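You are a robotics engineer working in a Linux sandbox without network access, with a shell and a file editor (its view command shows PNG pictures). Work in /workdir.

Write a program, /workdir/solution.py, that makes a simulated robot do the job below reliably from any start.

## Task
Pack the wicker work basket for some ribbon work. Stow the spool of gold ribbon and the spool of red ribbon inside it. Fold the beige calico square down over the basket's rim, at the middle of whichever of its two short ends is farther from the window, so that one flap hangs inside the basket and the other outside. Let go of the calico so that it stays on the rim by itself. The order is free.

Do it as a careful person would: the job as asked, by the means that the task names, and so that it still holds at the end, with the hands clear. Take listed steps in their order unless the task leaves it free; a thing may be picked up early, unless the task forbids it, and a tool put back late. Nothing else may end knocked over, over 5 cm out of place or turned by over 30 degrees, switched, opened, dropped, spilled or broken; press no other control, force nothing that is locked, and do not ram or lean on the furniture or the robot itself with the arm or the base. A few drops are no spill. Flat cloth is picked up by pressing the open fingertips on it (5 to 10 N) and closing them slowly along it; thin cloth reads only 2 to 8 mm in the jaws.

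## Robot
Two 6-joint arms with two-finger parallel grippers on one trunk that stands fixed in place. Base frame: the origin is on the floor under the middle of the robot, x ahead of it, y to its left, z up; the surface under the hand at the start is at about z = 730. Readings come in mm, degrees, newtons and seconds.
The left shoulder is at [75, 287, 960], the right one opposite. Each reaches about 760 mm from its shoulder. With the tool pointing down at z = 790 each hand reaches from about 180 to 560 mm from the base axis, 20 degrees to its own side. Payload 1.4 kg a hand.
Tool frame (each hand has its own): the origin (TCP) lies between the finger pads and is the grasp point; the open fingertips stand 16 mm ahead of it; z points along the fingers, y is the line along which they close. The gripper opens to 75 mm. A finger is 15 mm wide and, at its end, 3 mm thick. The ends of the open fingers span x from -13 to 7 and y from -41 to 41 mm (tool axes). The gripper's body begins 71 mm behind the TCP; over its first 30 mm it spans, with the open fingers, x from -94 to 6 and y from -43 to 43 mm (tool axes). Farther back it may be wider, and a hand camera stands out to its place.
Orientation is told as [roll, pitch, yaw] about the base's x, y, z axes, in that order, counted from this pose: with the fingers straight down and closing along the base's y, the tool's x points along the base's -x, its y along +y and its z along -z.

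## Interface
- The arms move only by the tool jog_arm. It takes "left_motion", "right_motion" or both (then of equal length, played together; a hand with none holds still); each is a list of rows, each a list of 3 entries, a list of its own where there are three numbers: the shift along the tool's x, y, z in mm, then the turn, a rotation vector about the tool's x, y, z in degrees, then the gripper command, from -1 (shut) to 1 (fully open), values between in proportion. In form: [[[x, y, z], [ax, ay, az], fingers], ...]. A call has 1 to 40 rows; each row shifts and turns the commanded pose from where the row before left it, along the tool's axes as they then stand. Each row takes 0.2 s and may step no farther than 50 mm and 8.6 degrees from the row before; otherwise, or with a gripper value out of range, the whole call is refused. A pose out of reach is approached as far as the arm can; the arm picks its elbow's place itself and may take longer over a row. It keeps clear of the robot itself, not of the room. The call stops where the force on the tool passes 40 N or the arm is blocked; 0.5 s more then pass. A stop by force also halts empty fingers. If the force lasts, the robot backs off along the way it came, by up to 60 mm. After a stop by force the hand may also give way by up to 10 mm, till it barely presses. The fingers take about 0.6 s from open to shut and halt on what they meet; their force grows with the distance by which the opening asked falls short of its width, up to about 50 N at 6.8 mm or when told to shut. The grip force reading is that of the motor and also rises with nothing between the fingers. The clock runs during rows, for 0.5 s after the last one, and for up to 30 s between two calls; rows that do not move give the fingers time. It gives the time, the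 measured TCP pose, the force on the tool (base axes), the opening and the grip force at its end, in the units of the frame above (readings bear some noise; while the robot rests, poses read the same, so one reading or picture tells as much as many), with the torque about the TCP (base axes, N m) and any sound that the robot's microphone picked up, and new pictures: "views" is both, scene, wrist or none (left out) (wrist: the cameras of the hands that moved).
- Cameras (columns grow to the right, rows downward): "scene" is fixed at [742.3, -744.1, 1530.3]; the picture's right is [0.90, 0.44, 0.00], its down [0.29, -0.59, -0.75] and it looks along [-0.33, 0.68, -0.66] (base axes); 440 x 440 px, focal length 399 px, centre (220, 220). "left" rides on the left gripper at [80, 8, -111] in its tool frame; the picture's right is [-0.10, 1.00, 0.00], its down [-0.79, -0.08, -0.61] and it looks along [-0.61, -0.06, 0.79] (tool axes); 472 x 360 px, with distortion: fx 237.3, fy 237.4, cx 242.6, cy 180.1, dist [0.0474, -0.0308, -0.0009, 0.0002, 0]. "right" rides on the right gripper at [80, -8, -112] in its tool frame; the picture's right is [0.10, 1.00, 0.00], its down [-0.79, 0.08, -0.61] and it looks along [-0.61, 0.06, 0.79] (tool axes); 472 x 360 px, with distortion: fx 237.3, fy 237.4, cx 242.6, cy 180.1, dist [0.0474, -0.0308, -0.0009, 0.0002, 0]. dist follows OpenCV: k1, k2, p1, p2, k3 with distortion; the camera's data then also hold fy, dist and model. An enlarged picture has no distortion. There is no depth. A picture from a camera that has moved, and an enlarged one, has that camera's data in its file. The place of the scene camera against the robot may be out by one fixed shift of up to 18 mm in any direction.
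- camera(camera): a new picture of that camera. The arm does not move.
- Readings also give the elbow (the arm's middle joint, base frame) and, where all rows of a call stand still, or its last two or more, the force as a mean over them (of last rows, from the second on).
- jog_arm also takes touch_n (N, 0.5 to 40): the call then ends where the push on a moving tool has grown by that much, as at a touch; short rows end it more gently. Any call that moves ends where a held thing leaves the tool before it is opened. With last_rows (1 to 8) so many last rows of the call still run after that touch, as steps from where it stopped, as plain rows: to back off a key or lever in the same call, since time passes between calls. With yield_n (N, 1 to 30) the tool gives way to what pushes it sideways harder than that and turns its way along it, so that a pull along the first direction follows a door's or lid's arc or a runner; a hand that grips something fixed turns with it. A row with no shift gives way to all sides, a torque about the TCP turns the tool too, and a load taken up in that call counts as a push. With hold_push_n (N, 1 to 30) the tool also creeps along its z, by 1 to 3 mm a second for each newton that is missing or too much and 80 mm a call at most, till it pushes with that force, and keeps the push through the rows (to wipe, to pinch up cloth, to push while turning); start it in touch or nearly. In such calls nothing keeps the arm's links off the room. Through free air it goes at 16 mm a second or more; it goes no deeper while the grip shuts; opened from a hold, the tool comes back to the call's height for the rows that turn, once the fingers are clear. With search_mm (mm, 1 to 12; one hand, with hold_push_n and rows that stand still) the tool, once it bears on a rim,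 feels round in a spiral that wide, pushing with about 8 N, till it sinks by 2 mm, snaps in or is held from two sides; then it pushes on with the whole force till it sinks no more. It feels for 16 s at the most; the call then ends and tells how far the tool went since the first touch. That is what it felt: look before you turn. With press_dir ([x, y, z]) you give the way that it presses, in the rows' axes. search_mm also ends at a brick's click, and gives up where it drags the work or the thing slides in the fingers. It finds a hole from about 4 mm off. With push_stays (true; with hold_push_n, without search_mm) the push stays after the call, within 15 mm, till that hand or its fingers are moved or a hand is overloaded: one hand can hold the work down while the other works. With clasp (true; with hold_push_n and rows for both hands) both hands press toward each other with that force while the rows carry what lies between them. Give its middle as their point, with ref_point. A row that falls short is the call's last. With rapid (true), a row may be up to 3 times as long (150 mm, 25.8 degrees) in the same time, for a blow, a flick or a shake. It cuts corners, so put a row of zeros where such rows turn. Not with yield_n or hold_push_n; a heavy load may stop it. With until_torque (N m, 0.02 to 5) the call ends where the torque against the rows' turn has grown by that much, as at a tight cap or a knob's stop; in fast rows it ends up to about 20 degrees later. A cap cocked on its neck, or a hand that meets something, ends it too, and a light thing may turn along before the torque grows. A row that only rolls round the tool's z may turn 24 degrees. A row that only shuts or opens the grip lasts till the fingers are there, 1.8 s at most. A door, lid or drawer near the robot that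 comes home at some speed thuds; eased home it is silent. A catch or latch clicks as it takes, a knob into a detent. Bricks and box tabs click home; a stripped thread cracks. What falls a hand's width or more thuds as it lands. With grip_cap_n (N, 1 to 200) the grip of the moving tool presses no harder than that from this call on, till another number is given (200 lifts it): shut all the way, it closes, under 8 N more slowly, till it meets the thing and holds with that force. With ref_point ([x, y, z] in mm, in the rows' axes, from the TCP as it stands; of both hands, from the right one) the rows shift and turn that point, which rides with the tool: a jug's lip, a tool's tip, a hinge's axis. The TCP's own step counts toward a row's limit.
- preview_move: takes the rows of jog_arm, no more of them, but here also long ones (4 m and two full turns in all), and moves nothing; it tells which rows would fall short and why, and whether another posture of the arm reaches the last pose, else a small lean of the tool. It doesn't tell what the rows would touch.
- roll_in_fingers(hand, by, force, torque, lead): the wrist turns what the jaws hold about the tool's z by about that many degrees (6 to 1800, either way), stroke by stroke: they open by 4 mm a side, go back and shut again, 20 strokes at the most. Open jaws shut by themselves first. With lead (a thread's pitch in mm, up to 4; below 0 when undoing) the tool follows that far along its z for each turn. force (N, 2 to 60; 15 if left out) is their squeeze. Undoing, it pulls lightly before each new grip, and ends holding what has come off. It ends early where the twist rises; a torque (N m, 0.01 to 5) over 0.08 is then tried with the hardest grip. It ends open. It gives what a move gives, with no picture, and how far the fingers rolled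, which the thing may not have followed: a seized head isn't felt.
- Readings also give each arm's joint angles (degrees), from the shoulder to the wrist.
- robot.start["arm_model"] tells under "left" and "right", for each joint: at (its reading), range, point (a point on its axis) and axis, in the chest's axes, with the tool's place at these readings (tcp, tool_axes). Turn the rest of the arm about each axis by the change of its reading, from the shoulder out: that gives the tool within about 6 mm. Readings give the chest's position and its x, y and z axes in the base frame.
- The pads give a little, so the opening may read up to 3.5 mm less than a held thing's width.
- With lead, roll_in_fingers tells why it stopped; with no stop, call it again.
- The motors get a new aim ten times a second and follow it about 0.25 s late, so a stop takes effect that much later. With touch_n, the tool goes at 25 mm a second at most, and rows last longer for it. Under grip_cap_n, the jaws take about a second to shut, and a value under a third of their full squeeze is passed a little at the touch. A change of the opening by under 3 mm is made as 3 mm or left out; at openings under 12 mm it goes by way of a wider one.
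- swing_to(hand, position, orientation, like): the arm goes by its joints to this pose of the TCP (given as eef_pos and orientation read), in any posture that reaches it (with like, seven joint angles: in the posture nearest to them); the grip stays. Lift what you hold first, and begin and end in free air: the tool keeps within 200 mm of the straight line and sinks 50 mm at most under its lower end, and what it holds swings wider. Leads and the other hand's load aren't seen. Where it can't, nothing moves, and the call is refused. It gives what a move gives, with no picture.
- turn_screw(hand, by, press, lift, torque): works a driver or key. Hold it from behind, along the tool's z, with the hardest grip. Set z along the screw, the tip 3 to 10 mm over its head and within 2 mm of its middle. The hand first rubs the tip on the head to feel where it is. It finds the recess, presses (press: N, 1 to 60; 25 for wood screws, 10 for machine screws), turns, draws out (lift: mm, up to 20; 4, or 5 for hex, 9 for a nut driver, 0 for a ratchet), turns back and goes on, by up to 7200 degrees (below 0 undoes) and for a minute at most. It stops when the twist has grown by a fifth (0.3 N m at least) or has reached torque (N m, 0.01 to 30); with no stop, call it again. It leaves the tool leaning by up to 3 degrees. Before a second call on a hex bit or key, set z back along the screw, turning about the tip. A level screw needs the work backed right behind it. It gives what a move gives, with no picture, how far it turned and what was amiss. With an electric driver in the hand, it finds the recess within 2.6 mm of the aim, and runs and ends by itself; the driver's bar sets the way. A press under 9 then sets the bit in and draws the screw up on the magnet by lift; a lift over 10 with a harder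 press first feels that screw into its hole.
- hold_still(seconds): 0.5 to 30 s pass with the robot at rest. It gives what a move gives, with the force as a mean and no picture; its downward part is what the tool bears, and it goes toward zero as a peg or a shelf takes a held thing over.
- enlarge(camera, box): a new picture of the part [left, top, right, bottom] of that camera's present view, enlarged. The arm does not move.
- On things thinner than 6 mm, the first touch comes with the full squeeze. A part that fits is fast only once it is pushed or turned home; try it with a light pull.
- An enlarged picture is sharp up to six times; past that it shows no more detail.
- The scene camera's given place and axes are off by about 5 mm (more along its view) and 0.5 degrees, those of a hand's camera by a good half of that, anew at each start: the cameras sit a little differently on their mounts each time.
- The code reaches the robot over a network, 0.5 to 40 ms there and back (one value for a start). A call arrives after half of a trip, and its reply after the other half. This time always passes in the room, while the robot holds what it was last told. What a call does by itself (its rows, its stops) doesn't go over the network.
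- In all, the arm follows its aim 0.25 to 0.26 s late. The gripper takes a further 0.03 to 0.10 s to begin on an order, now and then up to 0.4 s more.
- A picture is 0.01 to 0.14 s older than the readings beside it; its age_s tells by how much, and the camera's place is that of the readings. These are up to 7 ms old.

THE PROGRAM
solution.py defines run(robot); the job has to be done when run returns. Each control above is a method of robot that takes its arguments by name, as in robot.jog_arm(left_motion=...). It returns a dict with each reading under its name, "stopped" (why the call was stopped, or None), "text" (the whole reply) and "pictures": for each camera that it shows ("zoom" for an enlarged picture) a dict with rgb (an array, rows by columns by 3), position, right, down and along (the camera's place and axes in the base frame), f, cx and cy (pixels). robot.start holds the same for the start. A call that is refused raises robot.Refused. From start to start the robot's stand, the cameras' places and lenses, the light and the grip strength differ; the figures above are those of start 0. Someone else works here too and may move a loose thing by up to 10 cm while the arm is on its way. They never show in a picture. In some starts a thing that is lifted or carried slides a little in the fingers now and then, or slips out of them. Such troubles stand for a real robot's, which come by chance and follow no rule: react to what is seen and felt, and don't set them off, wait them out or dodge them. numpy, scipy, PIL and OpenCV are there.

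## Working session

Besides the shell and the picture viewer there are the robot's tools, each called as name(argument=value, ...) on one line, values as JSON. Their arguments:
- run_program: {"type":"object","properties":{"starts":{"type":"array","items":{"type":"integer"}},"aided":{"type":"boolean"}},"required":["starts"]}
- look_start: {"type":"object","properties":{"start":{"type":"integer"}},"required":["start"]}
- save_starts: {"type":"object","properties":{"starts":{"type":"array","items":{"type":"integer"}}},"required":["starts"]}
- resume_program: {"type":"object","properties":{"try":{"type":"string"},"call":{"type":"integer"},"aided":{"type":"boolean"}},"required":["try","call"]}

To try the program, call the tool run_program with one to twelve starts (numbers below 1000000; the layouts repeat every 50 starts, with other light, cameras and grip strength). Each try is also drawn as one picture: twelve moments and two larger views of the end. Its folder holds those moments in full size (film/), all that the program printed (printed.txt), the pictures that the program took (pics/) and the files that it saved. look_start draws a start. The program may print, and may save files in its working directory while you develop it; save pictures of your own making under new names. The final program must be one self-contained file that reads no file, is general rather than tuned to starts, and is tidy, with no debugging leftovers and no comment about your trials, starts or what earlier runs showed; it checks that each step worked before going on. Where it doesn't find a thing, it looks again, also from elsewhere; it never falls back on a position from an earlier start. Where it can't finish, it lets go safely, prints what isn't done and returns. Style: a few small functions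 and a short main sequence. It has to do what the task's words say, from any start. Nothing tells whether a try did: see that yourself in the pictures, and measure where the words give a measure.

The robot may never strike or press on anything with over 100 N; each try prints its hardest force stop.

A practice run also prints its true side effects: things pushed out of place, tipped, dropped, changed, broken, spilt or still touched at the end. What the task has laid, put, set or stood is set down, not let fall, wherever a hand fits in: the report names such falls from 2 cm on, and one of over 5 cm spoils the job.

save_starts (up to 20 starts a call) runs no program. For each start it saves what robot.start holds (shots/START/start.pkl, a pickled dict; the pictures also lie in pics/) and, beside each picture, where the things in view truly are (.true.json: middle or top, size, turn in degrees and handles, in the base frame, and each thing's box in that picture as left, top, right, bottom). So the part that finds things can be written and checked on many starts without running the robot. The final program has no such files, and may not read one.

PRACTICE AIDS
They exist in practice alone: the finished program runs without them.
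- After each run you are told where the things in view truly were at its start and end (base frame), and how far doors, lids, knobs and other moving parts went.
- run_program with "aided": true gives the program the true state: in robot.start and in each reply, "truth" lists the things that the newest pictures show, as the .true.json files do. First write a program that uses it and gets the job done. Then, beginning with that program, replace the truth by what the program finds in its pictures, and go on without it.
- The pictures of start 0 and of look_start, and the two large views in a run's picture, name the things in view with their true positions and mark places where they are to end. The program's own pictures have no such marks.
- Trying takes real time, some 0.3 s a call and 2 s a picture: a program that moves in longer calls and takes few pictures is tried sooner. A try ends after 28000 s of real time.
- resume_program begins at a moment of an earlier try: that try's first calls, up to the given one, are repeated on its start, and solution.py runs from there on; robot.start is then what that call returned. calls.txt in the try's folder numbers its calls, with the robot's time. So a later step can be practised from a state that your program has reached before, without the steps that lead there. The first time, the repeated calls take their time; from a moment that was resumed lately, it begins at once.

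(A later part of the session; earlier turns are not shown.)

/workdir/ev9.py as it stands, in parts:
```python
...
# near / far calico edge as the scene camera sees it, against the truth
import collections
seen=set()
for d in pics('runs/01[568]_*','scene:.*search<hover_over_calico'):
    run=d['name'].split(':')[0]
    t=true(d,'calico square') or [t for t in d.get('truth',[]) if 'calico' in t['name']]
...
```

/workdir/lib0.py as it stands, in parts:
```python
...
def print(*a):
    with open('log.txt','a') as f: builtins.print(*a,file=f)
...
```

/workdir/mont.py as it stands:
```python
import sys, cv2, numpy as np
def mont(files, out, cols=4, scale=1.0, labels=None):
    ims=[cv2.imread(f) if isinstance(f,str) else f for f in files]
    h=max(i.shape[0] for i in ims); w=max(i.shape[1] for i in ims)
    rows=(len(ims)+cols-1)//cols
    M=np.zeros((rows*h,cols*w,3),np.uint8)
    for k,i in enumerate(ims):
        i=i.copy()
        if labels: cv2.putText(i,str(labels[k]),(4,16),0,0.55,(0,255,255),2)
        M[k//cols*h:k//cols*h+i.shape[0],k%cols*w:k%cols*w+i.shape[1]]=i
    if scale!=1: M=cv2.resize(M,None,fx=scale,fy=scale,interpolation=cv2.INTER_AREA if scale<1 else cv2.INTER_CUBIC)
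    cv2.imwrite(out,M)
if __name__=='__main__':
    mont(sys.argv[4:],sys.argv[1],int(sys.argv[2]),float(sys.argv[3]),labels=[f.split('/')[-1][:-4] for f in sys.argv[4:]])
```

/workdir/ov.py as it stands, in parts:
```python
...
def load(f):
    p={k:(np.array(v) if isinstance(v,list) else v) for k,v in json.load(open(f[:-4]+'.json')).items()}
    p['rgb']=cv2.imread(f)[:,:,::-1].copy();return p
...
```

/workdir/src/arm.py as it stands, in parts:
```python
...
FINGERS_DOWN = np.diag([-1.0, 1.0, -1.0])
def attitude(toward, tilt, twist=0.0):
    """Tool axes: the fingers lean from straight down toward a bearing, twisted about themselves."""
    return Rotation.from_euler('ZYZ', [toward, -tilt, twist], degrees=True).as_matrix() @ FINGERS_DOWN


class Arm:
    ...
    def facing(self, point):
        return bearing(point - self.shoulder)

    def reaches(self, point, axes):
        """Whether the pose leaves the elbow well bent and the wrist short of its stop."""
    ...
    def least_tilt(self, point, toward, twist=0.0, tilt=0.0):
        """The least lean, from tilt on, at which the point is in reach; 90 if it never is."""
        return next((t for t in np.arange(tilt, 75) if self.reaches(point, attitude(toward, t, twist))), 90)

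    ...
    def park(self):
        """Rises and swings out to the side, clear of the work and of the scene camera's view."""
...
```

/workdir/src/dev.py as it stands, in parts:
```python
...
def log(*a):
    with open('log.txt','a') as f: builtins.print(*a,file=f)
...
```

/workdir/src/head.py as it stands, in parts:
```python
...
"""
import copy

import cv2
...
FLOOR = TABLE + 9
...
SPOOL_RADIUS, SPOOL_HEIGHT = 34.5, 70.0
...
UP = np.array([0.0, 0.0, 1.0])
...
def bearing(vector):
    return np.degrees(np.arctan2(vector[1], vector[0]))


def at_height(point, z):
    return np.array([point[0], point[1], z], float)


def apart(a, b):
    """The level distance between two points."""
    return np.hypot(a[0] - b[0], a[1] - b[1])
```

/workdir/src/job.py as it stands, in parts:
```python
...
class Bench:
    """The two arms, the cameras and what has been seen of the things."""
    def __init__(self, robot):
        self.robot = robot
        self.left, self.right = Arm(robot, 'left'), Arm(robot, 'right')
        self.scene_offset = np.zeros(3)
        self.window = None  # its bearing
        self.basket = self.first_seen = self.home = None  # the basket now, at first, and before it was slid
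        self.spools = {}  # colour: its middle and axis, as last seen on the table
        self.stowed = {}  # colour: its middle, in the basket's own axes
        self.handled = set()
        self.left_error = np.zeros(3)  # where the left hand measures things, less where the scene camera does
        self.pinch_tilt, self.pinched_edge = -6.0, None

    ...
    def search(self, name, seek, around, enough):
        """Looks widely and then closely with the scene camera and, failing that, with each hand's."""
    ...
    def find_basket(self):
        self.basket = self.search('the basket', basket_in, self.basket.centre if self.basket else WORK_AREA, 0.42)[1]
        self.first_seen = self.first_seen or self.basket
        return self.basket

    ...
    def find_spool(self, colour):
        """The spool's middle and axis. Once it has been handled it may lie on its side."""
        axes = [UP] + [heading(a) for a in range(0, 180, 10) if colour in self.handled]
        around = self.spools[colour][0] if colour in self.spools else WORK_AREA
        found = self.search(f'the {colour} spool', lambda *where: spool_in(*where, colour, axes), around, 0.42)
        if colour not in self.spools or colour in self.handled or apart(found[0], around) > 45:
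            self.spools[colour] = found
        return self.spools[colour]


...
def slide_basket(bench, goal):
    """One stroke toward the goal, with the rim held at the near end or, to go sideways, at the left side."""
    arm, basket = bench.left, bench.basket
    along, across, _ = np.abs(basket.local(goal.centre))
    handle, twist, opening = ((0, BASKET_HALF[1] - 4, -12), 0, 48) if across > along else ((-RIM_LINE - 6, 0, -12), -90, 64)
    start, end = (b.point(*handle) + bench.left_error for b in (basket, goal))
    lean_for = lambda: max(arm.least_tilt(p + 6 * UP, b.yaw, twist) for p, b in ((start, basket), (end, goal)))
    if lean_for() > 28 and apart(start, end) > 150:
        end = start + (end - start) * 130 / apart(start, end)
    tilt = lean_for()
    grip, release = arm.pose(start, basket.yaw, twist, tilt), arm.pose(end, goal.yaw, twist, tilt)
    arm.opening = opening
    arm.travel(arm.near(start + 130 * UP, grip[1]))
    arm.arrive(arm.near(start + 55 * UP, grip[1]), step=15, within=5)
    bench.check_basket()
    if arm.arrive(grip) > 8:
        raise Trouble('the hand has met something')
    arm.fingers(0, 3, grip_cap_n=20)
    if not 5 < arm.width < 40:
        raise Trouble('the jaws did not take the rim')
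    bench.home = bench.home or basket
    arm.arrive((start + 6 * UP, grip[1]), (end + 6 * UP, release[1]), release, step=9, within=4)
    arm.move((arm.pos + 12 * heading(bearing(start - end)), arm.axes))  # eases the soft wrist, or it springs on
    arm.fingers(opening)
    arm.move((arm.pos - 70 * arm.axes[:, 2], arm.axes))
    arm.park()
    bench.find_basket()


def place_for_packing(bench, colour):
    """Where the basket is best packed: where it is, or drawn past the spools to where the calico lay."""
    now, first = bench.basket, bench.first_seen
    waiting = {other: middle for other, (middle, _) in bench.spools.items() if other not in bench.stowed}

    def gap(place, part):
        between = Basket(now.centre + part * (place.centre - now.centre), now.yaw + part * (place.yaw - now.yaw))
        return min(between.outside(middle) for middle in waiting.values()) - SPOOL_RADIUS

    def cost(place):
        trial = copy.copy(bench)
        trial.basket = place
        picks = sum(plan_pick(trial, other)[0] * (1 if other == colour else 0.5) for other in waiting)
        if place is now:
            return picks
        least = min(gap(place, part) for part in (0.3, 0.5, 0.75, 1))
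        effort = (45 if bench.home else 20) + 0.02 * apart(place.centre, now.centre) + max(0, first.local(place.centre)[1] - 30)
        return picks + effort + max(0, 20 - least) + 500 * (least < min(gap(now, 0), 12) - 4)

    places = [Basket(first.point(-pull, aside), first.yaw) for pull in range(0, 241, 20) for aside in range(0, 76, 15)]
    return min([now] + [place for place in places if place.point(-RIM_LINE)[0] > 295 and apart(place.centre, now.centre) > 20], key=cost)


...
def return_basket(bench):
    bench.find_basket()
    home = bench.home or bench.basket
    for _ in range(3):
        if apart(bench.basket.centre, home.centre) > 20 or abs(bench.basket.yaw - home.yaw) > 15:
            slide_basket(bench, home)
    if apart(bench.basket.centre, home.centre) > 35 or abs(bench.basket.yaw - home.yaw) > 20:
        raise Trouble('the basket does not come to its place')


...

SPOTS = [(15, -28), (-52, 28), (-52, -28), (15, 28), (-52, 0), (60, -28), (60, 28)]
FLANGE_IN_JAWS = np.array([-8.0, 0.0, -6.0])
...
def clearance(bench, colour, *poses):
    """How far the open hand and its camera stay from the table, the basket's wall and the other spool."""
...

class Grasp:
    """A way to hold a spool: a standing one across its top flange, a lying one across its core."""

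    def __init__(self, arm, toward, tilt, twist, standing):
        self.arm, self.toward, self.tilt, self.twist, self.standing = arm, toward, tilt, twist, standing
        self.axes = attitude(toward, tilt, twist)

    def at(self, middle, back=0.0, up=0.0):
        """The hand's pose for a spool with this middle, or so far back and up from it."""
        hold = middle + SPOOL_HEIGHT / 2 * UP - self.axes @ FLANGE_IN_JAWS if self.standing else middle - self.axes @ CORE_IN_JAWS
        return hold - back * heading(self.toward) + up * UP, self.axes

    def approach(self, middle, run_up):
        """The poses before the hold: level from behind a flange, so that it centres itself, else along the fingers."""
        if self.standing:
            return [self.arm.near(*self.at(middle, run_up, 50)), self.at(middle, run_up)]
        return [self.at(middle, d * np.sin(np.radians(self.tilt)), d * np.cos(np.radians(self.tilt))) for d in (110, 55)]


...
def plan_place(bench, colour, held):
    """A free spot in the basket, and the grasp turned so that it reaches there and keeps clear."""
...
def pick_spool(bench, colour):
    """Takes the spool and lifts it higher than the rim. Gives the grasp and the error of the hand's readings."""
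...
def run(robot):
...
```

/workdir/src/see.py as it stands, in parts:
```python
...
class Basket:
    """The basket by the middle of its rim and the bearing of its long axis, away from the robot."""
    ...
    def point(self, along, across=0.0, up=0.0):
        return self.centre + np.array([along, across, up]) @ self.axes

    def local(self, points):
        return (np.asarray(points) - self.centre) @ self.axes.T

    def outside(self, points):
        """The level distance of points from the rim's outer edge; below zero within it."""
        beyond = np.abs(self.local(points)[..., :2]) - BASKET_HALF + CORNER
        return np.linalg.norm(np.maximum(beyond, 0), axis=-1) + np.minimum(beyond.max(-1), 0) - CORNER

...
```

```bash
cd /workdir && sed -n 331,800p src/job.py
```

```text
    def __init__(self, arm, toward, tilt, twist, standing):
        self.arm, self.toward, self.tilt, self.twist, self.standing = arm, toward, tilt, twist, standing
        self.axes = attitude(toward, tilt, twist)

    def at(self, middle, back=0.0, up=0.0):
        """The hand's pose for a spool with this middle, or so far back and up from it."""
        hold = middle + SPOOL_HEIGHT / 2 * UP - self.axes @ FLANGE_IN_JAWS if self.standing else middle - self.axes @ CORE_IN_JAWS
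        return hold - back * heading(self.toward) + up * UP, self.axes

    def approach(self, middle, run_up):
        """The poses before the hold: level from behind a flange, so that it centres itself, else along the fingers."""
        if self.standing:
            return [self.arm.near(*self.at(middle, run_up, 50)), self.at(middle, run_up)]
        return [self.at(middle, d * np.sin(np.radians(self.tilt)), d * np.cos(np.radians(self.tilt))) for d in (110, 55)]


def plan_pick(bench, colour, arms=None):
    """The grasp that leans least, keeps clear and reaches on into the basket. Gives its cost, itself and its run-up."""
    middle, axis = bench.spools[colour]
    plans, standing = [(300, None, 0)], axis[2] > 0.5
    for arm in arms or (bench.right, bench.left):
        spots = [bench.basket.point(*spot, -18) for spot in SPOTS[:2]]
        stretch = max(0, max(arm.least_tilt(spot, arm.facing(spot), tilt=30) for spot in spots) - 34)
        for turn in range(-30, 31, 10):
            toward = arm.facing(middle) + turn
            for tilt in range(32 if standing else 0, 72, 2):
                along = attitude(toward, tilt).T @ axis
                twist = 0 if standing else (90 - bearing(along)) % 180 - 90
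                grasp = Grasp(arm, toward, tilt, twist, standing)
                if arm.reaches(*grasp.at(middle)):
                    for run_up in (42, 22):
                        gap = clearance(bench, colour, *grasp.approach(middle, run_up), grasp.at(middle))
                        cost = tilt + 2 * max(0, tilt - 36) + 0.3 * abs(turn) - 0.4 * run_up + 3 * arm.sign + 3 * max(0, 14 - gap) + 4 * stretch
                        plans += [(cost, grasp, run_up)] * int(gap > 1)
                    break
    return min(plans, key=lambda plan: plan[0])


def plan_place(bench, colour, held):
    """A free spot in the basket, and the grasp turned so that it reaches there and keeps clear."""
    plans, arm = [], held.arm
    for rank, spot in enumerate(SPOTS):
        middle = at_height(bench.basket.point(*spot), FLOOR + SPOOL_HEIGHT / 2)
        if all(apart(spot, other) > 80 for other in bench.stowed.values()):
            for turn in range(-20, 21, 10):
                for change in range(-26, 13, 2):
                    grasp = Grasp(arm, arm.facing(middle) + turn, held.tilt + change, held.twist, held.standing)
                    if arm.reaches(*grasp.at(middle)):
                        gap = clearance(bench, colour, grasp.at(middle), grasp.at(middle, 15, 30))
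                        cost = 10 * rank + 0.3 * abs(turn) + abs(change) + 3 * max(0, 14 - gap)
                        plans += [(cost, grasp, middle)] * int(gap > 1)
    if not plans:
        raise Trouble(f'no free spot in the basket is in reach for the {colour} spool')
    return min(plans, key=lambda plan: plan[0])[1:]


def pick_spool(bench, colour):
    """Takes the spool and lifts it higher than the rim. Gives the grasp and the error of the hand's readings."""
    (middle, axis), (cost, grasp, _) = bench.spools[colour], plan_pick(bench, colour)
    if grasp is None:
        raise Trouble(f'no hand gets at the {colour} spool')
    arm = grasp.arm
    if grasp.standing:
        seen = sight_spool(arm, colour, middle, grasp.toward, grasp.tilt) - SPOOL_HEIGHT / 2 * UP
    else:
        arm.travel(arm.near(*grasp.at(middle, 60, 130)))
        fit, seen, axis = spool_in(arm.picture(), middle, 110, colour, [heading(a) for a in range(0, 180, 5)])
        seen = seen if fit > 0.3 else middle
    bench.spools[colour] = at_height(seen, middle[2]), axis
    new_cost, grasp, run_up = plan_pick(bench, colour, [arm])
    moved = apart(seen, middle) > 25
    if grasp is None or moved and new_cost > cost + 20:
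        raise Trouble('the spool has moved')
    bench.handled.add(colour)
    plan_place(bench, colour, grasp)
    if arm.arrive(*grasp.approach(seen, run_up)) > 6:
        raise Trouble('the hand has met something')
    if grasp.standing:
        fit, aside = ribbon_in(arm.picture(), seen, colour)
        if fit < 0.3 or abs(aside) > 16:
            raise Trouble('the spool is not ahead of the jaws')
    arm.arrive(grasp.at(seen), step=8)
    arm.fingers(0, 5, grip_cap_n=16)
    if arm.width < (62 if grasp.standing else 45):
        raise Trouble('the jaws did not take the spool')
    lift = [arm.near(*grasp.at(seen, back, up)) for back, up in ((0, 25), (15, 122))]
    arm.way_back = [*lift[::-1], grasp.at(seen)]
    arm.move(*lift)
    return grasp, (seen - middle) * [not moved, not moved, 1]


def place_spool(bench, colour, held, error):
    """Sets the held spool down on the basket's floor, lets go and looks that it stays there."""
    arm = held.arm
    bench.check_basket()
    grasp, middle = plan_place(bench, colour, held)
    goal = middle + error
    above = lambda back, up: arm.pose(grasp.at(goal, back, up)[0], grasp.toward, grasp.twist, grasp.tilt)
    arm.arrive(above(5, 112), step=18, within=6)
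    arm.way_back.insert(0, above(5, 112))
    bench.check_basket()
    arm.arrive(above(0, 25), step=12)
    arm.arrive(grasp.at(goal, 0, -3), step=6, within=4)
    arm.way_back = []
    arm.fingers(JAWS, 3)
    arm.move(above(8, 50), arm.near(*grasp.at(goal, 40, 85)), step=10)
    if held.standing:
        fit, top = flange_in(arm.picture(), goal + SPOOL_HEIGHT / 2 * UP)
        if fit > 0.42 and bench.basket.outside(top - error) < -30:
            bench.stowed[colour] = bench.basket.local(top - error)
    arm.park()


def stow_spool(bench, colour):
    """Stows the spool wherever it is now: after a mishap it may lie on its side, or in the basket already."""
    for again in (False, True):
        if colour in bench.stowed:
            return
        middle, _ = bench.find_spool(colour)
        if bench.find_basket().outside(middle) < -20:
            bench.stowed[colour] = bench.basket.local(middle)
            return
        if again:
            raise Trouble('the spool did not stay in the basket')
        bring_basket(bench, colour)
        place_spool(bench, colour, *pick_spool(bench, colour))


# ---------------------------------------------------------------- the job

def attempt(bench, step, *details, tries=4):
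    """Tries a step until it works, with the hands cleared in between. Gives the last trouble, if it never did."""
    for _ in range(tries):
        try:
            return step(bench, *details)
        except (Trouble, bench.robot.Refused) as error:
            trouble = str(error)
        for arm in (bench.left, bench.right) * 2:
            try:
                arm.withdraw()
            except (Trouble, bench.robot.Refused):
                pass
    return trouble


def survey(bench):
    for arm in (bench.left, bench.right):
        arm.park()
    align_scene_camera(bench)
    for colour in COLOURS:
        bench.find_spool(colour)


def run(robot):
    bench = Bench(robot)
    attempt(bench, survey)
    troubles = {'calico on the rim': attempt(bench, hang_calico, tries=6)}
    for colour in COLOURS * 2:
        troubles[f'{colour} spool in the basket'] = attempt(bench, stow_spool, colour)
    troubles['basket back in its place'] = attempt(bench, return_basket)
    troubles['calico on the rim'] = attempt(bench, hang_calico, tries=3)
    for part, trouble in troubles.items():
        print(f'NOT DONE: {part}: {trouble}' if trouble else f'done: {part}')
```

```bash
cd /workdir && cat src/dev.py && cat sm.py && cat ends.py && cat plan_mc.py
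```

```text
# ================= dev harness
import pickle, builtins
def log(*a):
    with open('log.txt','a') as f: builtins.print(*a,file=f)
class Spy:
    def __init__(s,robot):
        s.r=robot;s.start=robot.start;s.Refused=robot.Refused;s.n=0;s.tag='';s.last=robot.start;s.k=0
    def __getattr__(s,name):
        f=getattr(s.r,name)
        def call(**k):
            import sys
            fr=sys._getframe(1);names=[]
            while fr and len(names)<5 and fr.f_code.co_name not in('run','_run'): names.append(fr.f_code.co_name);fr=fr.f_back
            tag='<'.join(n for n in names if n not in('play','<listcomp>','<genexpr>'))
            try: r=f(**k)
            except s.Refused as e:
                log('REFUSED',tag,e);raise
            s.n+=1;s.last=r
            if name=='jog_arm':
                for h in('left','right'):
                    if h+'_motion' in k:
                        log(s.n,tag,h[0],'t',r['time'],'n',len(k[h+'_motion']),r[h+'_eef_pos'],r[h+'_orientation'],'F',r[h+'_wrist_force'],'w',r[h+'_gripper_width'],r[h+'_gripper_force'],'q',np.int32(r[h+'_joint angles']).tolist(),r['stopped'] or '',[l for l in r['text'].split('\n') if 'sound' in l or 'short' in l] or '')
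            for cam,p in (r.get('pictures') or {}).items():
                s.k+=1
                d={a:b for a,b in r.items() if a not in('pictures','text')};d['pic']=p;d['tag']=tag;d['cam']=k.get('camera',cam)
                pickle.dump(d,open(f'p{s.k:03d}.pkl','wb'));log(s.n,'   pic',s.k,d['cam'],tag)
            return r
        return call
def _ti(self,*a):
    Exception.__init__(self,*a);log('TROUBLE',*a)
Trouble.__init__=_ti
def _wrap(name):
    f=globals()[name]
    def g(*a,**k):
        r=f(*a,**k)
        def sh(v):
            if isinstance(v,Basket): return (int(v.centre[0]),int(v.centre[1]),'yaw',round(float(v.yaw),1))
            if isinstance(v,Grasp): return (v.arm.side,round(float(v.toward)),v.tilt,round(float(v.twist)),bool(v.standing))
            if isinstance(v,np.ndarray): return np.round(v,1).tolist() if v.size<4 else v.shape
            if isinstance(v,(float,np.floating)): return round(float(v),3)
            return v
        log('      =',name,[x for x in a if isinstance(x,str)],[sh(v) for v in r] if isinstance(r,tuple) else sh(r))
        return r
    globals()[name]=g
for _n in('basket_in','spool_in','flange_in','calico_in','window_in','calico_hangs','plan_place','calico_edge_in','place_for_packing','pick_spool','ribbon_in','flap_in','pinch_calico'): _wrap(_n)
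_bs=Bench.bare_share
def _bs2(self,c):
    r=_bs(self,c);log('      = bare',round(float(r),3));return r
Bench.bare_share=_bs2
_run=run
def run(robot):
    spy=Spy(robot)
    log('START',start_id(robot))
    try: _run(spy)
    except Exception:
        import traceback;log(traceback.format_exc());raise
import sys,glob,re,os
# summary of runs: troubles and key figures
for d in sorted(glob.glob(sys.argv[1]),key=lambda s:(s.split('_')[0],int(s.split('start')[-1]))):
    if not os.path.exists(d+'/log.txt'): print(d,'no log');continue
    L=open(d+'/log.txt').read().split('\n');n='';out=[]
    for l in L:
        m=re.match(r'(\d+) ',l)
        if m: n=m.group(1)
        if l.startswith('TROUBLE') or l.startswith('REFUSED') or 'Error' in l: out.append(f'[{n}] '+l.replace('TROUBLE ','')[:70])
        m=re.search(r'\[["\'](.*(sound|short).*)',l)
        if m and not (out and out[-1].endswith('SHORT')): out.append(f'[{n}] '+('SHORT' if 'short' in l else m.group(1)[:70]))
        m=re.search(r'= calico_edge_in \[\] (.*)',l)
        if m: out.append('e'+m.group(1))
        m=re.search(r'^\d+ pinch_calico.* w ([\d.]+)',l)
        if m: out.append('w'+m.group(1))
        m=re.search(r'= (ribbon_in|pinch_calico|flap_in) \[.*?\] (.*)',l)
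        if m: out.append(m.group(1)[0]+re.sub(r'(\d\d\.|[1-9]\.)\d+',r'\1',m.group(2)).replace(', ',','))
    print(d.split('/')[-1],' '.join(out))
import sys,glob,pickle,cv2,re,numpy as np
from mont import mont
# last calico_hangs picture and last basket zoom of each run
ims=[];L=[]
for run in sorted(glob.glob(sys.argv[1]),key=lambda s:int(s.split('start')[-1])):
    last={}
    for f in sorted(glob.glob(run+'/p*.pkl')):
        d=pickle.load(open(f,'rb'))
        if 'calico_hangs' in d['tag'] and d['cam']!='scene': last['h']=d
        if 'find_basket' in d['tag'] and d['cam']=='scene': last['s']=d
    for k in 'sh':
        if k in last:
            im=last[k]['pic']['rgb'][:,:,::-1];h,w=im.shape[:2]
            if k=='h': im=im[int(h*.08):int(h*.68),int(w*.22):int(w*.8)][::-1,::-1]
            else: im=im[int(h*.08):int(h*.92),int(w*.08):int(w*.92)]
            im=np.uint8(255*np.clip(im/np.percentile(im,99.5),0,1)**.8)
            ims.append(cv2.resize(im,(320,240),interpolation=cv2.INTER_AREA));L.append(run.split('start')[-1])
mont(ims,'view/a.png',int(sys.argv[2]) if len(sys.argv)>2 else 4,float(sys.argv[3]) if len(sys.argv)>3 else 1,L)
import time,pickle,sys
from multiprocessing import Pool
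exec(''.join(open('src/'+f).read() for f in('head.py','arm.py','see.py','job.py')))
class R: start=pickle.load(open('shots/0/start.pkl','rb'))
LAY=dict(A=(705,60),B=(705,110),C=(655,60),D=(655,110),E=(655,160),F=(605,160))
def one(seed):
    r=np.random.default_rng(seed);name='ABCDEF'[seed%6];x,y=LAY[name]
    b=Bench(R);b.first_seen=b.basket=Basket([x,y],0)
    b.spools={'gold':(np.array([x-99,y-253,765.]),UP),'red':(np.array([x-65,y-145,765.]),UP)}
    who=['basket','gold','red'][(seed//6)%3];mv=r.uniform(40,100)*heading(r.uniform(0,360));out=[];bad=False
    def shove(c):
        o='red' if c=='gold' else 'gold';m=b.spools[c][0]
        for k in range(50):
            n=m+mv/50
            if b.basket.outside(n)<30 or (o not in b.stowed and apart(n,b.spools[o][0])<69): break
            m=n
        b.spools[c]=m,UP
    if who=='basket':
        for k in range(50):
            n=Basket(b.basket.centre+mv/50,0)
            if min(n.outside(m) for m,_ in b.spools.values())<30: break
            b.basket=n
    early=r.random()<.4
    if early and who!='basket': shove(who)
    t=time.time()
    for c in('gold','red'):
        for again in range(2):
            for _ in range(3):
                p=place_for_packing(b,c)
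                if p is b.basket: break
                b.home=b.home or b.basket;b.basket=p;out.append((int(p.centre[0]-x),int(p.centre[1]-y)))
            if again==0 and who==c and not early: shove(c);out.append('shove')
            else: break
        k,g,ru=plan_pick(b,c)
        try: h,m=plan_place(b,c,g);b.stowed[c]=b.basket.local(m);pl=h.tilt
        except Exception as e: pl='FAIL';b.stowed[c]=np.zeros(3);bad=True
        out.append((c[0],round(k),g and (g.arm.side[0],g.tilt,ru),pl));bad|=k>75
    return bad,f'{name} {who} {np.int32(mv[:2])} {out} {np.int32(b.spools[who][0][:2]) if who!="basket" else ""} {time.time()-t:.0f}s'
with Pool() as P: res=P.map(one,range(int(sys.argv[1])))
print(sum(b for b,_ in res),'bad of',len(res),sum('FAIL' in s for _,s in res),'fail')
for b,s in res:
    if b: print(s)
```

View /workdir/start0/pics/000_scene.png

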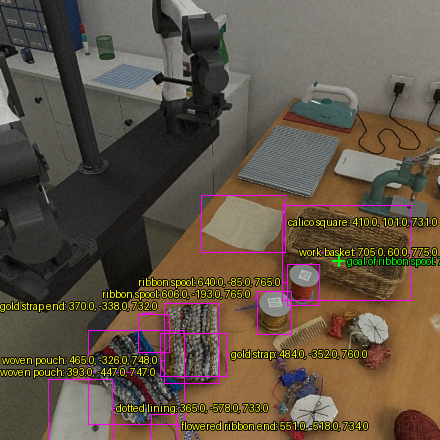

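```bash
cd /workdir && cat > sl.py <<'E'
import sys,glob,re
for d in sorted(glob.glob(sys.argv[1]),key=lambda s:(s.split('_')[0],int(s.split('start')[-1]))):
    try:L=open(d+'/log.txt').read().split('\n')
    except: continue
    cur=None;out=[];goal=None;slid=False;n=0
    for l in L:
        m=re.search(r"= basket_in \[\] \[.*\((\-?\d+), (\-?\d+), 'yaw', (\-?[\d.]+)\)",l)
        if m:
            cur=(int(m[1]),int(m[2]),float(m[3]))
            if slid:
                n+=1
                if n==2: out.append(f'{frm}->{goal}=>{cur}');slid=False;goal='home'
        m=re.search(r"= place_for_packing .*\((\-?\d+), (\-?\d+), 'yaw', (\-?[\d.]+)\)",l)
        if m:
            g=(int(m[1]),int(m[2]))
            goal=g if g!=cur[:2] else 'home'
        if re.match(r'\d+ fingers<slide_basket',l) and not slid: slid=True;n=0;frm=cur
    print(d.split('/')[-1],' | '.join(out).replace(' ',''))
E
python3 sl.py 'runs/02[03]_*'; python3 sl.py 'runs/019_*'
```

```text
020_start2 (648,60,0.5)->(508,90)=>(520,79,-1.5)|(518,75,-2.5)->home=>(649,55,-2.1)
020_start3 (607,170,-0.8)->(608,200)=>(601,209,-3.8)|(602,210,-4.0)->home=>(607,190,-4.2)|(607,190,-4.2)->home=>(608,194,-4.5)|(608,194,-4.5)->home=>(608,192,-3.6)
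020_start15 (602,148,-0.1)->(442,167)=>(441,149,-0.2)|(440,149,-0.1)->home=>(600,152,-0.7)
020_start19 (662,124,0.4)->(461,153)=>(473,177,5.0)|(469,182,2.8)->home=>(662,143,8.2)
020_start21 (607,166,-0.0)->(607,196)=>(609,199,2.1)|(607,204,-0.3)->home=>(614,175,2.4)
020_start22 (698,105,-1.1)->(487,125)=>(495,124,-0.7)|(486,102,-6.7)->(468,141)=>(471,142,-1.4)|(471,142,-1.4)->home=>(692,100,-0.9)
020_start23 (653,160,0.0)->(612,191)=>(622,196,1.3)|(600,119,-4.0)->home=>(658,154,0.0)
020_start24 (718,62,-1.3)->(500,99)=>(516,102,2.4)|(515,100,0.6)->home=>(717,78,1.0)
023_start2 (649,61,0.4)->(509,90)=>(514,79,-2.3)|(514,79,-2.4)->home=>(648,56,-3.7)
023_start19 (662,123,0.2)->(461,153)=>(462,184,3.4)|(462,184,3.4)->home=>(659,140,7.6)
023_start23 (652,160,0.0)->(452,175)=>(449,192,1.1)|(449,192,1.0)->home=>(648,177,3.5)
023_start24 (719,62,-1.9)->(519,96)=>(523,97,0.0)|(522,94,-0.6)->home=>(714,59,-0.3)
023_start25 (659,119,-0.9)->(439,164)=>(435,174,1.4)|(432,164,-2.5)->home=>(651,139,2.3)|(651,139,2.3)->home=>(661,133,0.0)
023_start26 (661,61,-0.7)->(503,96)=>(497,94,-4.7)|(497,94,-4.4)->home=>(653,55,-4.1)
023_start27 (608,162,-1.4)->(610,192)=>(602,194,-5.0)|(602,195,-4.7)->home=>(604,172,-6.2)
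023_start28 (711,112,-1.6)->(474,146)=>(474,148,-2.8)|(474,151,-1.4)->home=>(702,109,-4.3)
019_start2 (649,61,0.4)->(509,90)=>(514,78,-2.5)|(516,83,-1.2)->(449,90)=>(454,80,-2.0)|(455,80,-2.2)->(449,90)=>(649,53,-3.1)
019_start3 (608,171,-0.6)->(609,201)=>(610,193,-1.7)|(609,193,-1.9)->home=>(614,182,-0.3)
019_start12 (701,58,-1.2)->(525,63)=>(533,64,-2.0)|(532,64,-1.6)->(486,94)=>(488,97,-0.3)|(482,89,-3.9)->home=>(699,65,-2.2)
019_start15 (601,148,0.5)->(442,167)=>(443,160,1.6)|(445,163,2.4)->home=>(600,156,0.4)
019_start16 (709,116,-0.1)->(471,147)=>(471,151,0.6)|(471,151,0.6)->home=>(705,123,0.5)
019_start17 (653,154,0.7)->(455,170)=>(457,196,-0.1)|(457,195,0.1)->home=>(649,166,6.1)
019_start19 (663,124,0.3)->(462,153)=>(466,183,4.0)|(466,183,4.0)->(462,153)=>(467,178,8.7)|(467,178,8.7)->(462,153)=>(467,177,8.3)|(467,177,8.3)->(462,153)=>(467,180,8.6)|(467,180,8.5)->(462,153)=>(466,179,8.7)|(466,179,8.7)->(462,153)=>(467,182,8.6)|(467,182,8.6)->(462,153)=>(467,180,9.1)|(467,180,9.1)->(462,153)=>(467,175,8.5)|(467,175,8.4)->(462,153)=>(472,179,8.3)|(472,179,8.3)->(462,153)=>(468,179,8.5)|(468,179,8.5)->(462,153)=>(468,171,6.8)|(458,155,0.2)->home=>(666,137,6.1)
019_start20 (658,64,0.2)->(518,95)=>(528,93,0.3)|(527,90,-0.3)->home=>(657,66,2.3)
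```

```bash
cd /workdir && ls runs/023_start24 runs/023_start24/film | head -60 | tr '\n' ' '; for s in 23 28; do grep -n -B4 -A3 "left the tool" runs/023_start$s/log.txt | cut -c1-200; done; python3 ends.py 'runs/023_*' 4 0.9
```

```text
runs/023_start24: calls.txt film film.png log.txt p001.pkl p002.pkl p003.pkl p004.pkl p005.pkl p006.pkl p007.pkl p008.pkl p009.pkl p010.pkl p011.pkl p012.pkl p013.pkl p014.pkl p015.pkl p016.pkl p017.pkl p018.pkl p019.pkl p020.pkl p021.pkl p022.pkl p023.pkl p024.pkl p025.pkl p026.pkl p027.pkl p028.pkl p029.pkl p030.pkl p031.pkl p032.pkl p033.pkl p034.pkl p035.pkl p036.pkl p037.pkl p038.pkl p039.pkl p040.pkl p041.pkl p042.pkl p043.pkl p044.pkl p045.pkl p046.pkl p047.pkl p048.pkl p049.pkl p050.pkl p051.pkl p052.pkl p053.pkl p054.pkl p055.pkl 126-      = ribbon_in ['gold'] [0.807, -2.0]
127-83 move<arrive<pick_spool<g r t 108.6 n 6 [545.4, -95.6, 787.7] [-0.1, -31.9, 22.8] F [-6.2, -2.6, 1.8] w 74.9 0.1 q [22, 48, 0, 84, 15, 90, 0]  
128-84 move<arrive<pick_spool<g r t 109.5 n 1 [548.0, -94.4, 791.5] [0.1, -31.8, 22.9] F [-8.8, -3.7, 1.5] w 74.9 0.1 q [22, 48, 0, 83, 16, 89, 0]  
129-85 fingers<pick_spool<g<stow_spool r t 111.6 n 5 [547.8, -93.5, 791.8] [0.0, -31.8, 23.0] F [-5.0, -1.7, -0.2] w 67.5 14.7 q [22, 48, 0, 83, 16, 89, 0]  
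130:86 move<pick_spool<g<stow_spool r t 114.3 n 9 [538.4, -97.4, 848.9] [0.1, -30.5, 22.9] F [-3.9, -2.5, -0.7] w 40.9 0.1 q [22, 41, 0, 80, 27, 90, 0] stopped in row 6 (right hand): the held thing le
131:TROUBLE stopped in row 6 (right hand): the held thing left the tool; the commanded pose is now the measured one
132-87 fingers<withdraw<attempt r t 115.5 n 2 [538.7, -97.9, 849.0] [0.1, -30.5, 22.8] F [-0.7, 0.1, -0.3] w 74.9 0.0 q [22, 41, 0, 80, 27, 89, 0]  
133-88 move<park<withdraw<attempt r t 117.0 n 5 [537.8, -99.3, 919.8] [0.1, -29.4, 22.8] F [1.5, 1.1, -1.8] w 74.9 0.2 q [22, 39, 0, 67, 43, 89, 0]  
134-89 move<travel<park<withdraw r t 120.9 n 16 [192.1, -546.5, 1000.3] [1.1, -1.1, -20.0] F [-4.3, 4.7, -3.3] w 74.9 0.2 q [-57, 9, 0, 90, 80, 88, -37]  
128-      = ribbon_in ['gold'] [0.806, -2.0]
129-85 move<arrive<pick_spool<g r t 112.8 n 6 [607.5, -142.1, 792.9] [0.3, -32.5, 16.0] F [-8.8, -3.1, 0.5] w 75.0 0.1 q [16, 56, 0, 67, 23, 89, 0]  
130-86 move<arrive<pick_spool<g r t 113.5 n 1 [607.3, -141.9, 788.1] [0.1, -32.0, 16.1] F [-3.2, -1.5, 0.7] w 75.0 0.0 q [16, 57, 0, 66, 24, 89, 0]  
131-87 fingers<pick_spool<g<stow_spool r t 115.6 n 5 [607.3, -142.1, 788.0] [0.0, -32.0, 16.2] F [-4.1, -0.9, 0.8] w 67.1 14.9 q [16, 57, 0, 66, 24, 90, 0]  
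132:88 move<pick_spool<g<stow_spool r t 118.4 n 9 [596.3, -147.2, 867.6] [-0.1, -30.5, 16.0] F [-0.9, -0.3, 0.1] w 44.2 0.1 q [15, 50, 0, 60, 38, 90, 0] stopped in row 7 (right hand): the held thing l
133:TROUBLE stopped in row 7 (right hand): the held thing left the tool; the commanded pose is now the measured one
134-89 fingers<withdraw<attempt r t 119.5 n 2 [596.3, -147.1, 867.7] [-0.1, -30.5, 16.0] F [-0.5, -0.2, -0.6] w 75.0 0.1 q [15, 50, 0, 60, 38, 90, 0]  
135-90 move<park<withdraw<attempt r t 120.8 n 4 [587.1, -149.2, 918.5] [-0.1, -29.4, 16.1] F [2.7, 1.2, -2.5] w 75.0 0.0 q [16, 48, 0, 52, 49, 90, 0]  
136-91 move<travel<park<withdraw r t 124.5 n 16 [190.5, -546.4, 1001.1] [0.9, -1.3, -20.0] F [-0.1, 0.7, -0.1] w 75.0 0.0 q [-57, 8, 0, 90, 80, 88, -37]  
```

View /workdir/view/a.png

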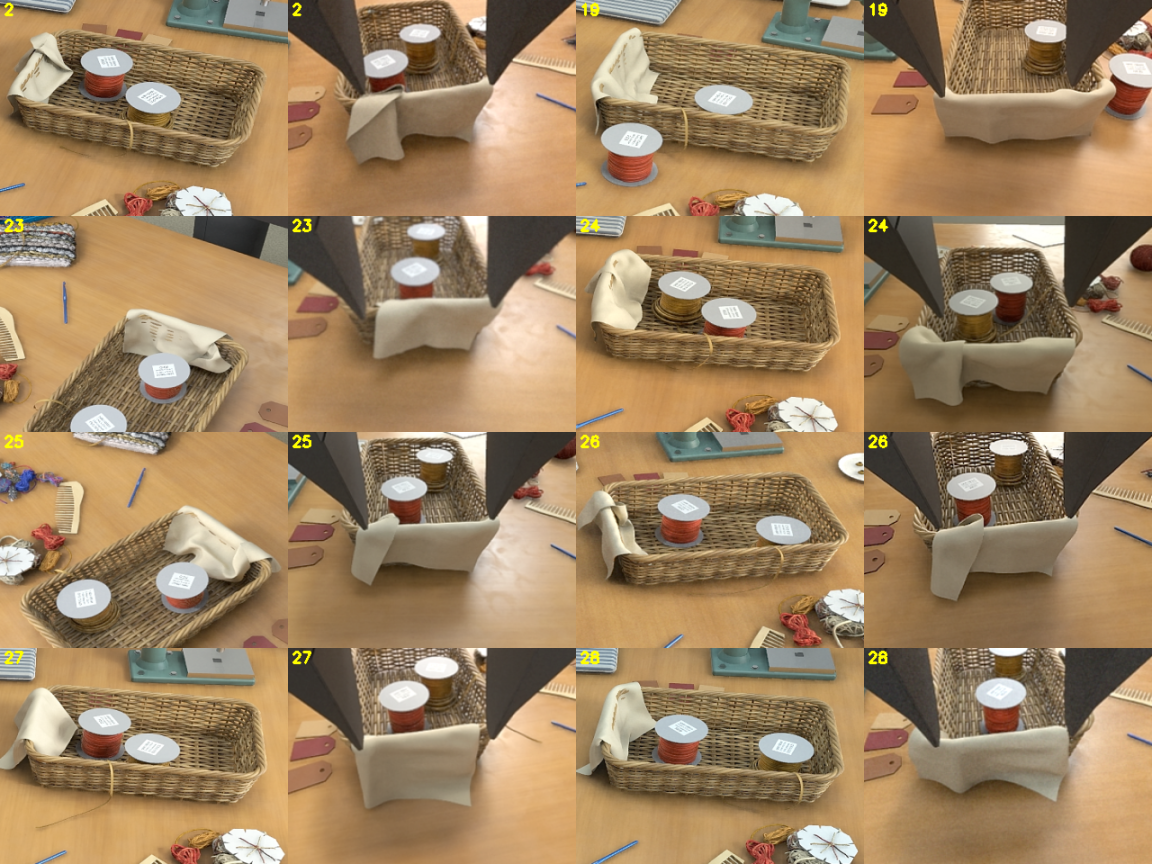

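```bash
cd /workdir && cp -r src src_023 && python3 - <<'E'
import re
p='src/job.py';s=open(p).read()
def rep(a,b):
    global s
    assert s.count(a)==1,(s.count(a),a)
    s=s.replace(a,b)
rep("""        self.handled = set()
        self.left_error = np.zeros(3)  # where the left hand measures things, less where the scene camera does
""","""        self.sighted, self.handled = set(), set()  # what a hand has measured where it is now, and what one has touched
        self.left_error = np.zeros(3)  # where the left hand measures things, less where the scene camera does
        self.drift = 0.0  # how far left of its aim the basket ends when it is slid
""")
rep("""        if colour not in self.spools or colour in self.handled or apart(found[0], around) > 45:
            self.spools[colour] = found
""","""        if colour not in self.sighted or apart(found[0], around) > 45:
            self.spools[colour] = found
            self.sighted.discard(colour)
""")
rep("""    start, end = (b.point(*handle) + bench.left_error for b in (basket, goal))
    lean_for = lambda: max(arm.least_tilt(p + 6 * UP, b.yaw, twist) for p, b in ((start, basket), (end, goal)))
    if lean_for() > 28 and apart(start, end) > 150:
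        end = start + (end - start) * 130 / apart(start, end)
    tilt = lean_for()
""","""    held = lambda place: place.point(*handle) + bench.left_error
    lean_for = lambda *places: max(arm.least_tilt(held(place) + 6 * UP, place.yaw, twist) for place in places)
    if lean_for(basket, goal) > 28 and along > 150:
        goal = basket.toward(goal, 130 / along)
    aim = Basket(goal.point(0, -bench.drift), goal.yaw)
    start, end, tilt = held(basket), held(aim), lean_for(basket, aim)
""")
rep("""    arm.park()
    bench.find_basket()


def place_for""","""    arm.park()
    bench.drift = np.clip(bench.drift + 0.7 * goal.local(bench.find_basket().centre)[1], -20, 20)


def place_for""")
rep("""    def gap(place, part):
        between = Basket(now.centre + part * (place.centre - now.centre), now.yaw + part * (place.yaw - now.yaw))
        return min(between.outside(middle) for middle in waiting.values()) - SPOOL_RADIUS

    def cost(place):
        trial = copy.copy(bench)
        trial.basket = place
        picks = sum(plan_pick(trial, other)[0] * (1 if other == colour else 0.5) for other in waiting)
        if place is now:
            return picks
        least = min(gap(place, part) for part in (0.3, 0.5, 0.75, 1))
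        effort = (45 if bench.home else 20) + 0.02 * apart(place.centre, now.centre) + max(0, first.local(place.centre)[1] - 30)
        return picks + effort + max(0, 20 - least) + 500 * (least < min(gap(now, 0), 12) - 4)
""","""    gap = lambda place: min(place.outside(middle) for middle in waiting.values()) - SPOOL_RADIUS

    def cost(place):
        trial, stowing = copy.copy(bench), 0
        trial.basket, trial.stowed = place, dict(bench.stowed)
        for weight, other in zip((1, 0.5), sorted(waiting, key=lambda other: other != colour)):
            plan = plan_pick(trial, other)
            stowing += weight * plan.cost
            if plan.grasp:
                trial.stowed[other] = place.local(plan.spot)
        if place is now:
            return stowing
        least = min(gap(now.toward(place, part)) for part in (0.3, 0.5, 0.75, 1))
        effort = (45 if bench.home else 20) + 0.02 * apart(place.centre, now.centre) + max(0, first.local(place.centre)[1] - 30)
        return stowing + effort + max(0, 20 - least) + 500 * (least < min(gap(now), 12) - 4)
""")
rep("if other not in bench.stowed}\n\n    gap","if other not in bench.stowed}\n    gap")
rep("apart(bench.basket.centre, home.centre) > 20 or","apart(bench.basket.centre, home.centre) > 22 or")
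a=s.index("def plan_pick(");b=s.index("def pick_spool(")
s=s[:a]+'''def plan_place(bench, colour, held):
    """The best free spot in the basket, with the grasp turned so that it reaches there and keeps clear."""
    best, arm = NO_PLAN, held.arm
    for rank, spot in enumerate(SPOTS):
        middle = at_height(bench.basket.point(*spot), FLOOR + SPOOL_HEIGHT / 2)
        if all(apart(spot, other) > 80 for other in bench.stowed.values()):
            for turn, change in itertools.product((0, -10, 10, -20, 20), sorted(range(-26, 13, 2), key=abs)):
                cost = 8 * rank + 0.3 * abs(turn) + abs(change)
                if cost < best.cost:
                    grasp = Grasp(arm, arm.facing(middle) + turn, held.tilt + change, held.twist, held.standing)
                    if arm.reaches(*grasp.at(middle)):
                        gap = clearance(bench, colour, grasp.at(middle), grasp.at(middle, 15, 30))
                        cost += 3 * max(0, 14 - gap) + 2 * max(0, grasp.tilt - 34)
                        if gap > 1 and cost < best.cost:
                            best = Plan(cost, grasp, 0, middle)
    return best


def plan_pick(bench, colour, arms=None):
    """The grasp that leans least, keeps clear and reaches on to a free spot in the basket."""
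    middle, axis = bench.spools[colour]
    best, standing = NO_PLAN, axis[2] > 0.5
    for arm in arms or (bench.right, bench.left):
        picks = []
        for turn in range(-30, 31, 10):
            toward = arm.facing(middle) + turn
            for tilt in range(32 if standing else 0, 72, 2):
                twist = 0 if standing else (90 - bearing(axis @ attitude(toward, tilt))) % 180 - 90
                grasp = Grasp(arm, toward, tilt, twist, standing)
                if arm.reaches(*grasp.at(middle)):
                    for run_up in (42, 22):
                        gap = clearance(bench, colour, *grasp.approach(middle, run_up), grasp.at(middle))
                        cost = tilt + 2 * max(0, tilt - 36) + 0.3 * abs(turn) - 0.4 * run_up + 3 * arm.sign + 3 * max(0, 14 - gap)
                        picks += [Plan(cost, grasp, run_up, None)] * int(gap > 1)
                    break
        if picks:
            pick = min(picks, key=lambda plan: plan.cost)
            place = plan_place(bench, colour, pick.grasp)
            if place.grasp and pick.cost + place.cost < best.cost:
                best = Plan(pick.cost + place.cost, pick.grasp, pick.run_up, place.spot)
    return best


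'''+s[b:]
rep("""class Grasp:""","""Plan = collections.namedtuple('Plan', 'cost grasp run_up spot')
NO_PLAN = Plan(400, None, 0, None)


class Grasp:""")
rep("""    (middle, axis), (cost, grasp, _) = bench.spools[colour], plan_pick(bench, colour)
""","""    (middle, axis), (cost, grasp, *_) = bench.spools[colour], plan_pick(bench, colour)
""")
rep("""    new_cost, grasp, run_up = plan_pick(bench, colour, [arm])
""","""    bench.sighted.add(colour)
    new_cost, grasp, run_up, _ = plan_pick(bench, colour, [arm])
""")
rep("""    bench.handled.add(colour)
    plan_place(bench, colour, grasp)
""","""    bench.sighted.discard(colour)
    bench.handled.add(colour)
""")
rep("""    grasp, middle = plan_place(bench, colour, held)
""","""    _, grasp, _, middle = plan_place(bench, colour, held)
""")
rep("SPOTS = [(15, -28), (-52, 28), (-52, -28), (15, 28), (-52, 0), (60, -28), (60, 28)]","SPOTS = [(20, -28), (-52, 28), (-52, -28), (20, 28), (45, -28), (-52, 0), (45, 28), (75, -28), (75, 28)]")
open(p,'w').write(s)
p='src/head.py';s=open(p).read()
rep("import copy\n","import collections\nimport copy\nimport itertools\n")
open(p,'w').write(s)
p='src/see.py';s=open(p).read()
rep("""    def outside(self, points):""","""    def toward(self, other, part):
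        return Basket(self.centre + part * (other.centre - self.centre), self.yaw + part * (other.yaw - self.yaw))

    def outside(self, points):""")
open(p,'w').write(s)
p='src/arm.py';s=open(p).read()
rep("""    return Rotation.from_euler('ZYZ', [toward, -tilt, twist], degrees=True).as_matrix() @ FINGERS_DOWN
""","""    return Rotation.from_euler('ZYZ', [toward, -tilt, twist], degrees=True).as_matrix() @ FINGERS_DOWN
""")
open(p,'w').write(s)
E
python3 - <<'E'
import re
s=open('/workdir/plan_mc.py').read()
s=s.replace("k,g,ru=plan_pick(b,c)","k,g,ru,_=plan_pick(b,c)").replace("h,m=plan_place(b,c,g);","_,h,_,m=plan_place(b,c,g);").replace("b.basket=p;out","b.basket=Basket(p.centre+[r.normal(0,6),r.normal(4,11),0],p.yaw+r.normal(0,3));out").replace("b.stowed[c]=b.basket.local(m)","b.stowed[c]=b.basket.local(m)+[*r.normal(0,8,2),0]").replace("bad|=k>75","bad|=k>110 or len(out)>7")
s=s.replace("for b,s in res:\n    if b: print(s)","for i,(b,s) in enumerate(res):\n    if b or i<12: print(s)")
open('/workdir/plan_mc.py','w').write(s)
E
nproc; time python3 plan_mc.py 108
```

```text
2
Still running in the background as job /tmp/bash_jobs.1000/382be9a6c6b8 (pid 5920).
```

```bash
cd /workdir && kill -- -$(cat /tmp/bash_jobs.1000/382be9a6c6b8/pid); cat > prof.py <<'E'
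import time,pickle,sys,cProfile,pstats
exec(''.join(open('src/'+f).read() for f in('head.py','arm.py','see.py','job.py')))
class R: start=pickle.load(open('shots/0/start.pkl','rb'))
x,y=655,110
b=Bench(R);b.first_seen=b.basket=Basket([x,y],0)
b.spools={'gold':(np.array([x-99,y-253,765.]),UP),'red':(np.array([x-65,y-145,765.]),UP)}
t=time.time();p=place_for_packing(b,'gold');print(p.centre,time.time()-t)
cProfile.run("place_for_packing(b,'gold')",'/tmp/p');pstats.Stats('/tmp/p').sort_stats('cumtime').print_stats(12)
E
python3 prof.py | cut -c1-130
```

```text
[455. 140. 820.] 4.135211944580078
Sat Dec 26 00:14:12 2026    /tmp/p

         3418026 function calls (3390586 primitive calls) in 5.143 seconds

   Ordered by: cumulative time
   List reduced from 75 to 12 due to restriction <12>

   ncalls  tottime  percall  cumtime  percall filename:lineno(function)
        1    0.000    0.000    5.143    5.143 {built-in method builtins.exec}
        1    0.000    0.000    5.143    5.143 <string>:1(<module>)
        1    0.000    0.000    5.143    5.143 <string>:732(place_for_packing)
  27441/1    0.008    0.000    5.142    5.142 {built-in method builtins.min}
       64    0.002    0.000    5.142    0.080 <string>:738(cost)
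      128    0.029    0.000    5.124    0.040 <string>:837(plan_pick)
      256    0.245    0.001    4.377    0.017 <string>:819(plan_place)
    26743    0.374    0.000    1.766    0.000 <string>:784(clearance)
   144385    0.672    0.000    1.131    0.000 <string>:807(at)
    87315    0.030    0.000    1.128    0.000 <string>:803(__init__)
    87315    0.882    0.000    1.098    0.000 <string>:58(attitude)
    27373    0.223    0.000    0.589    0.000 <string>:326(outside)

bash: kill: (-5920) - No such process
```

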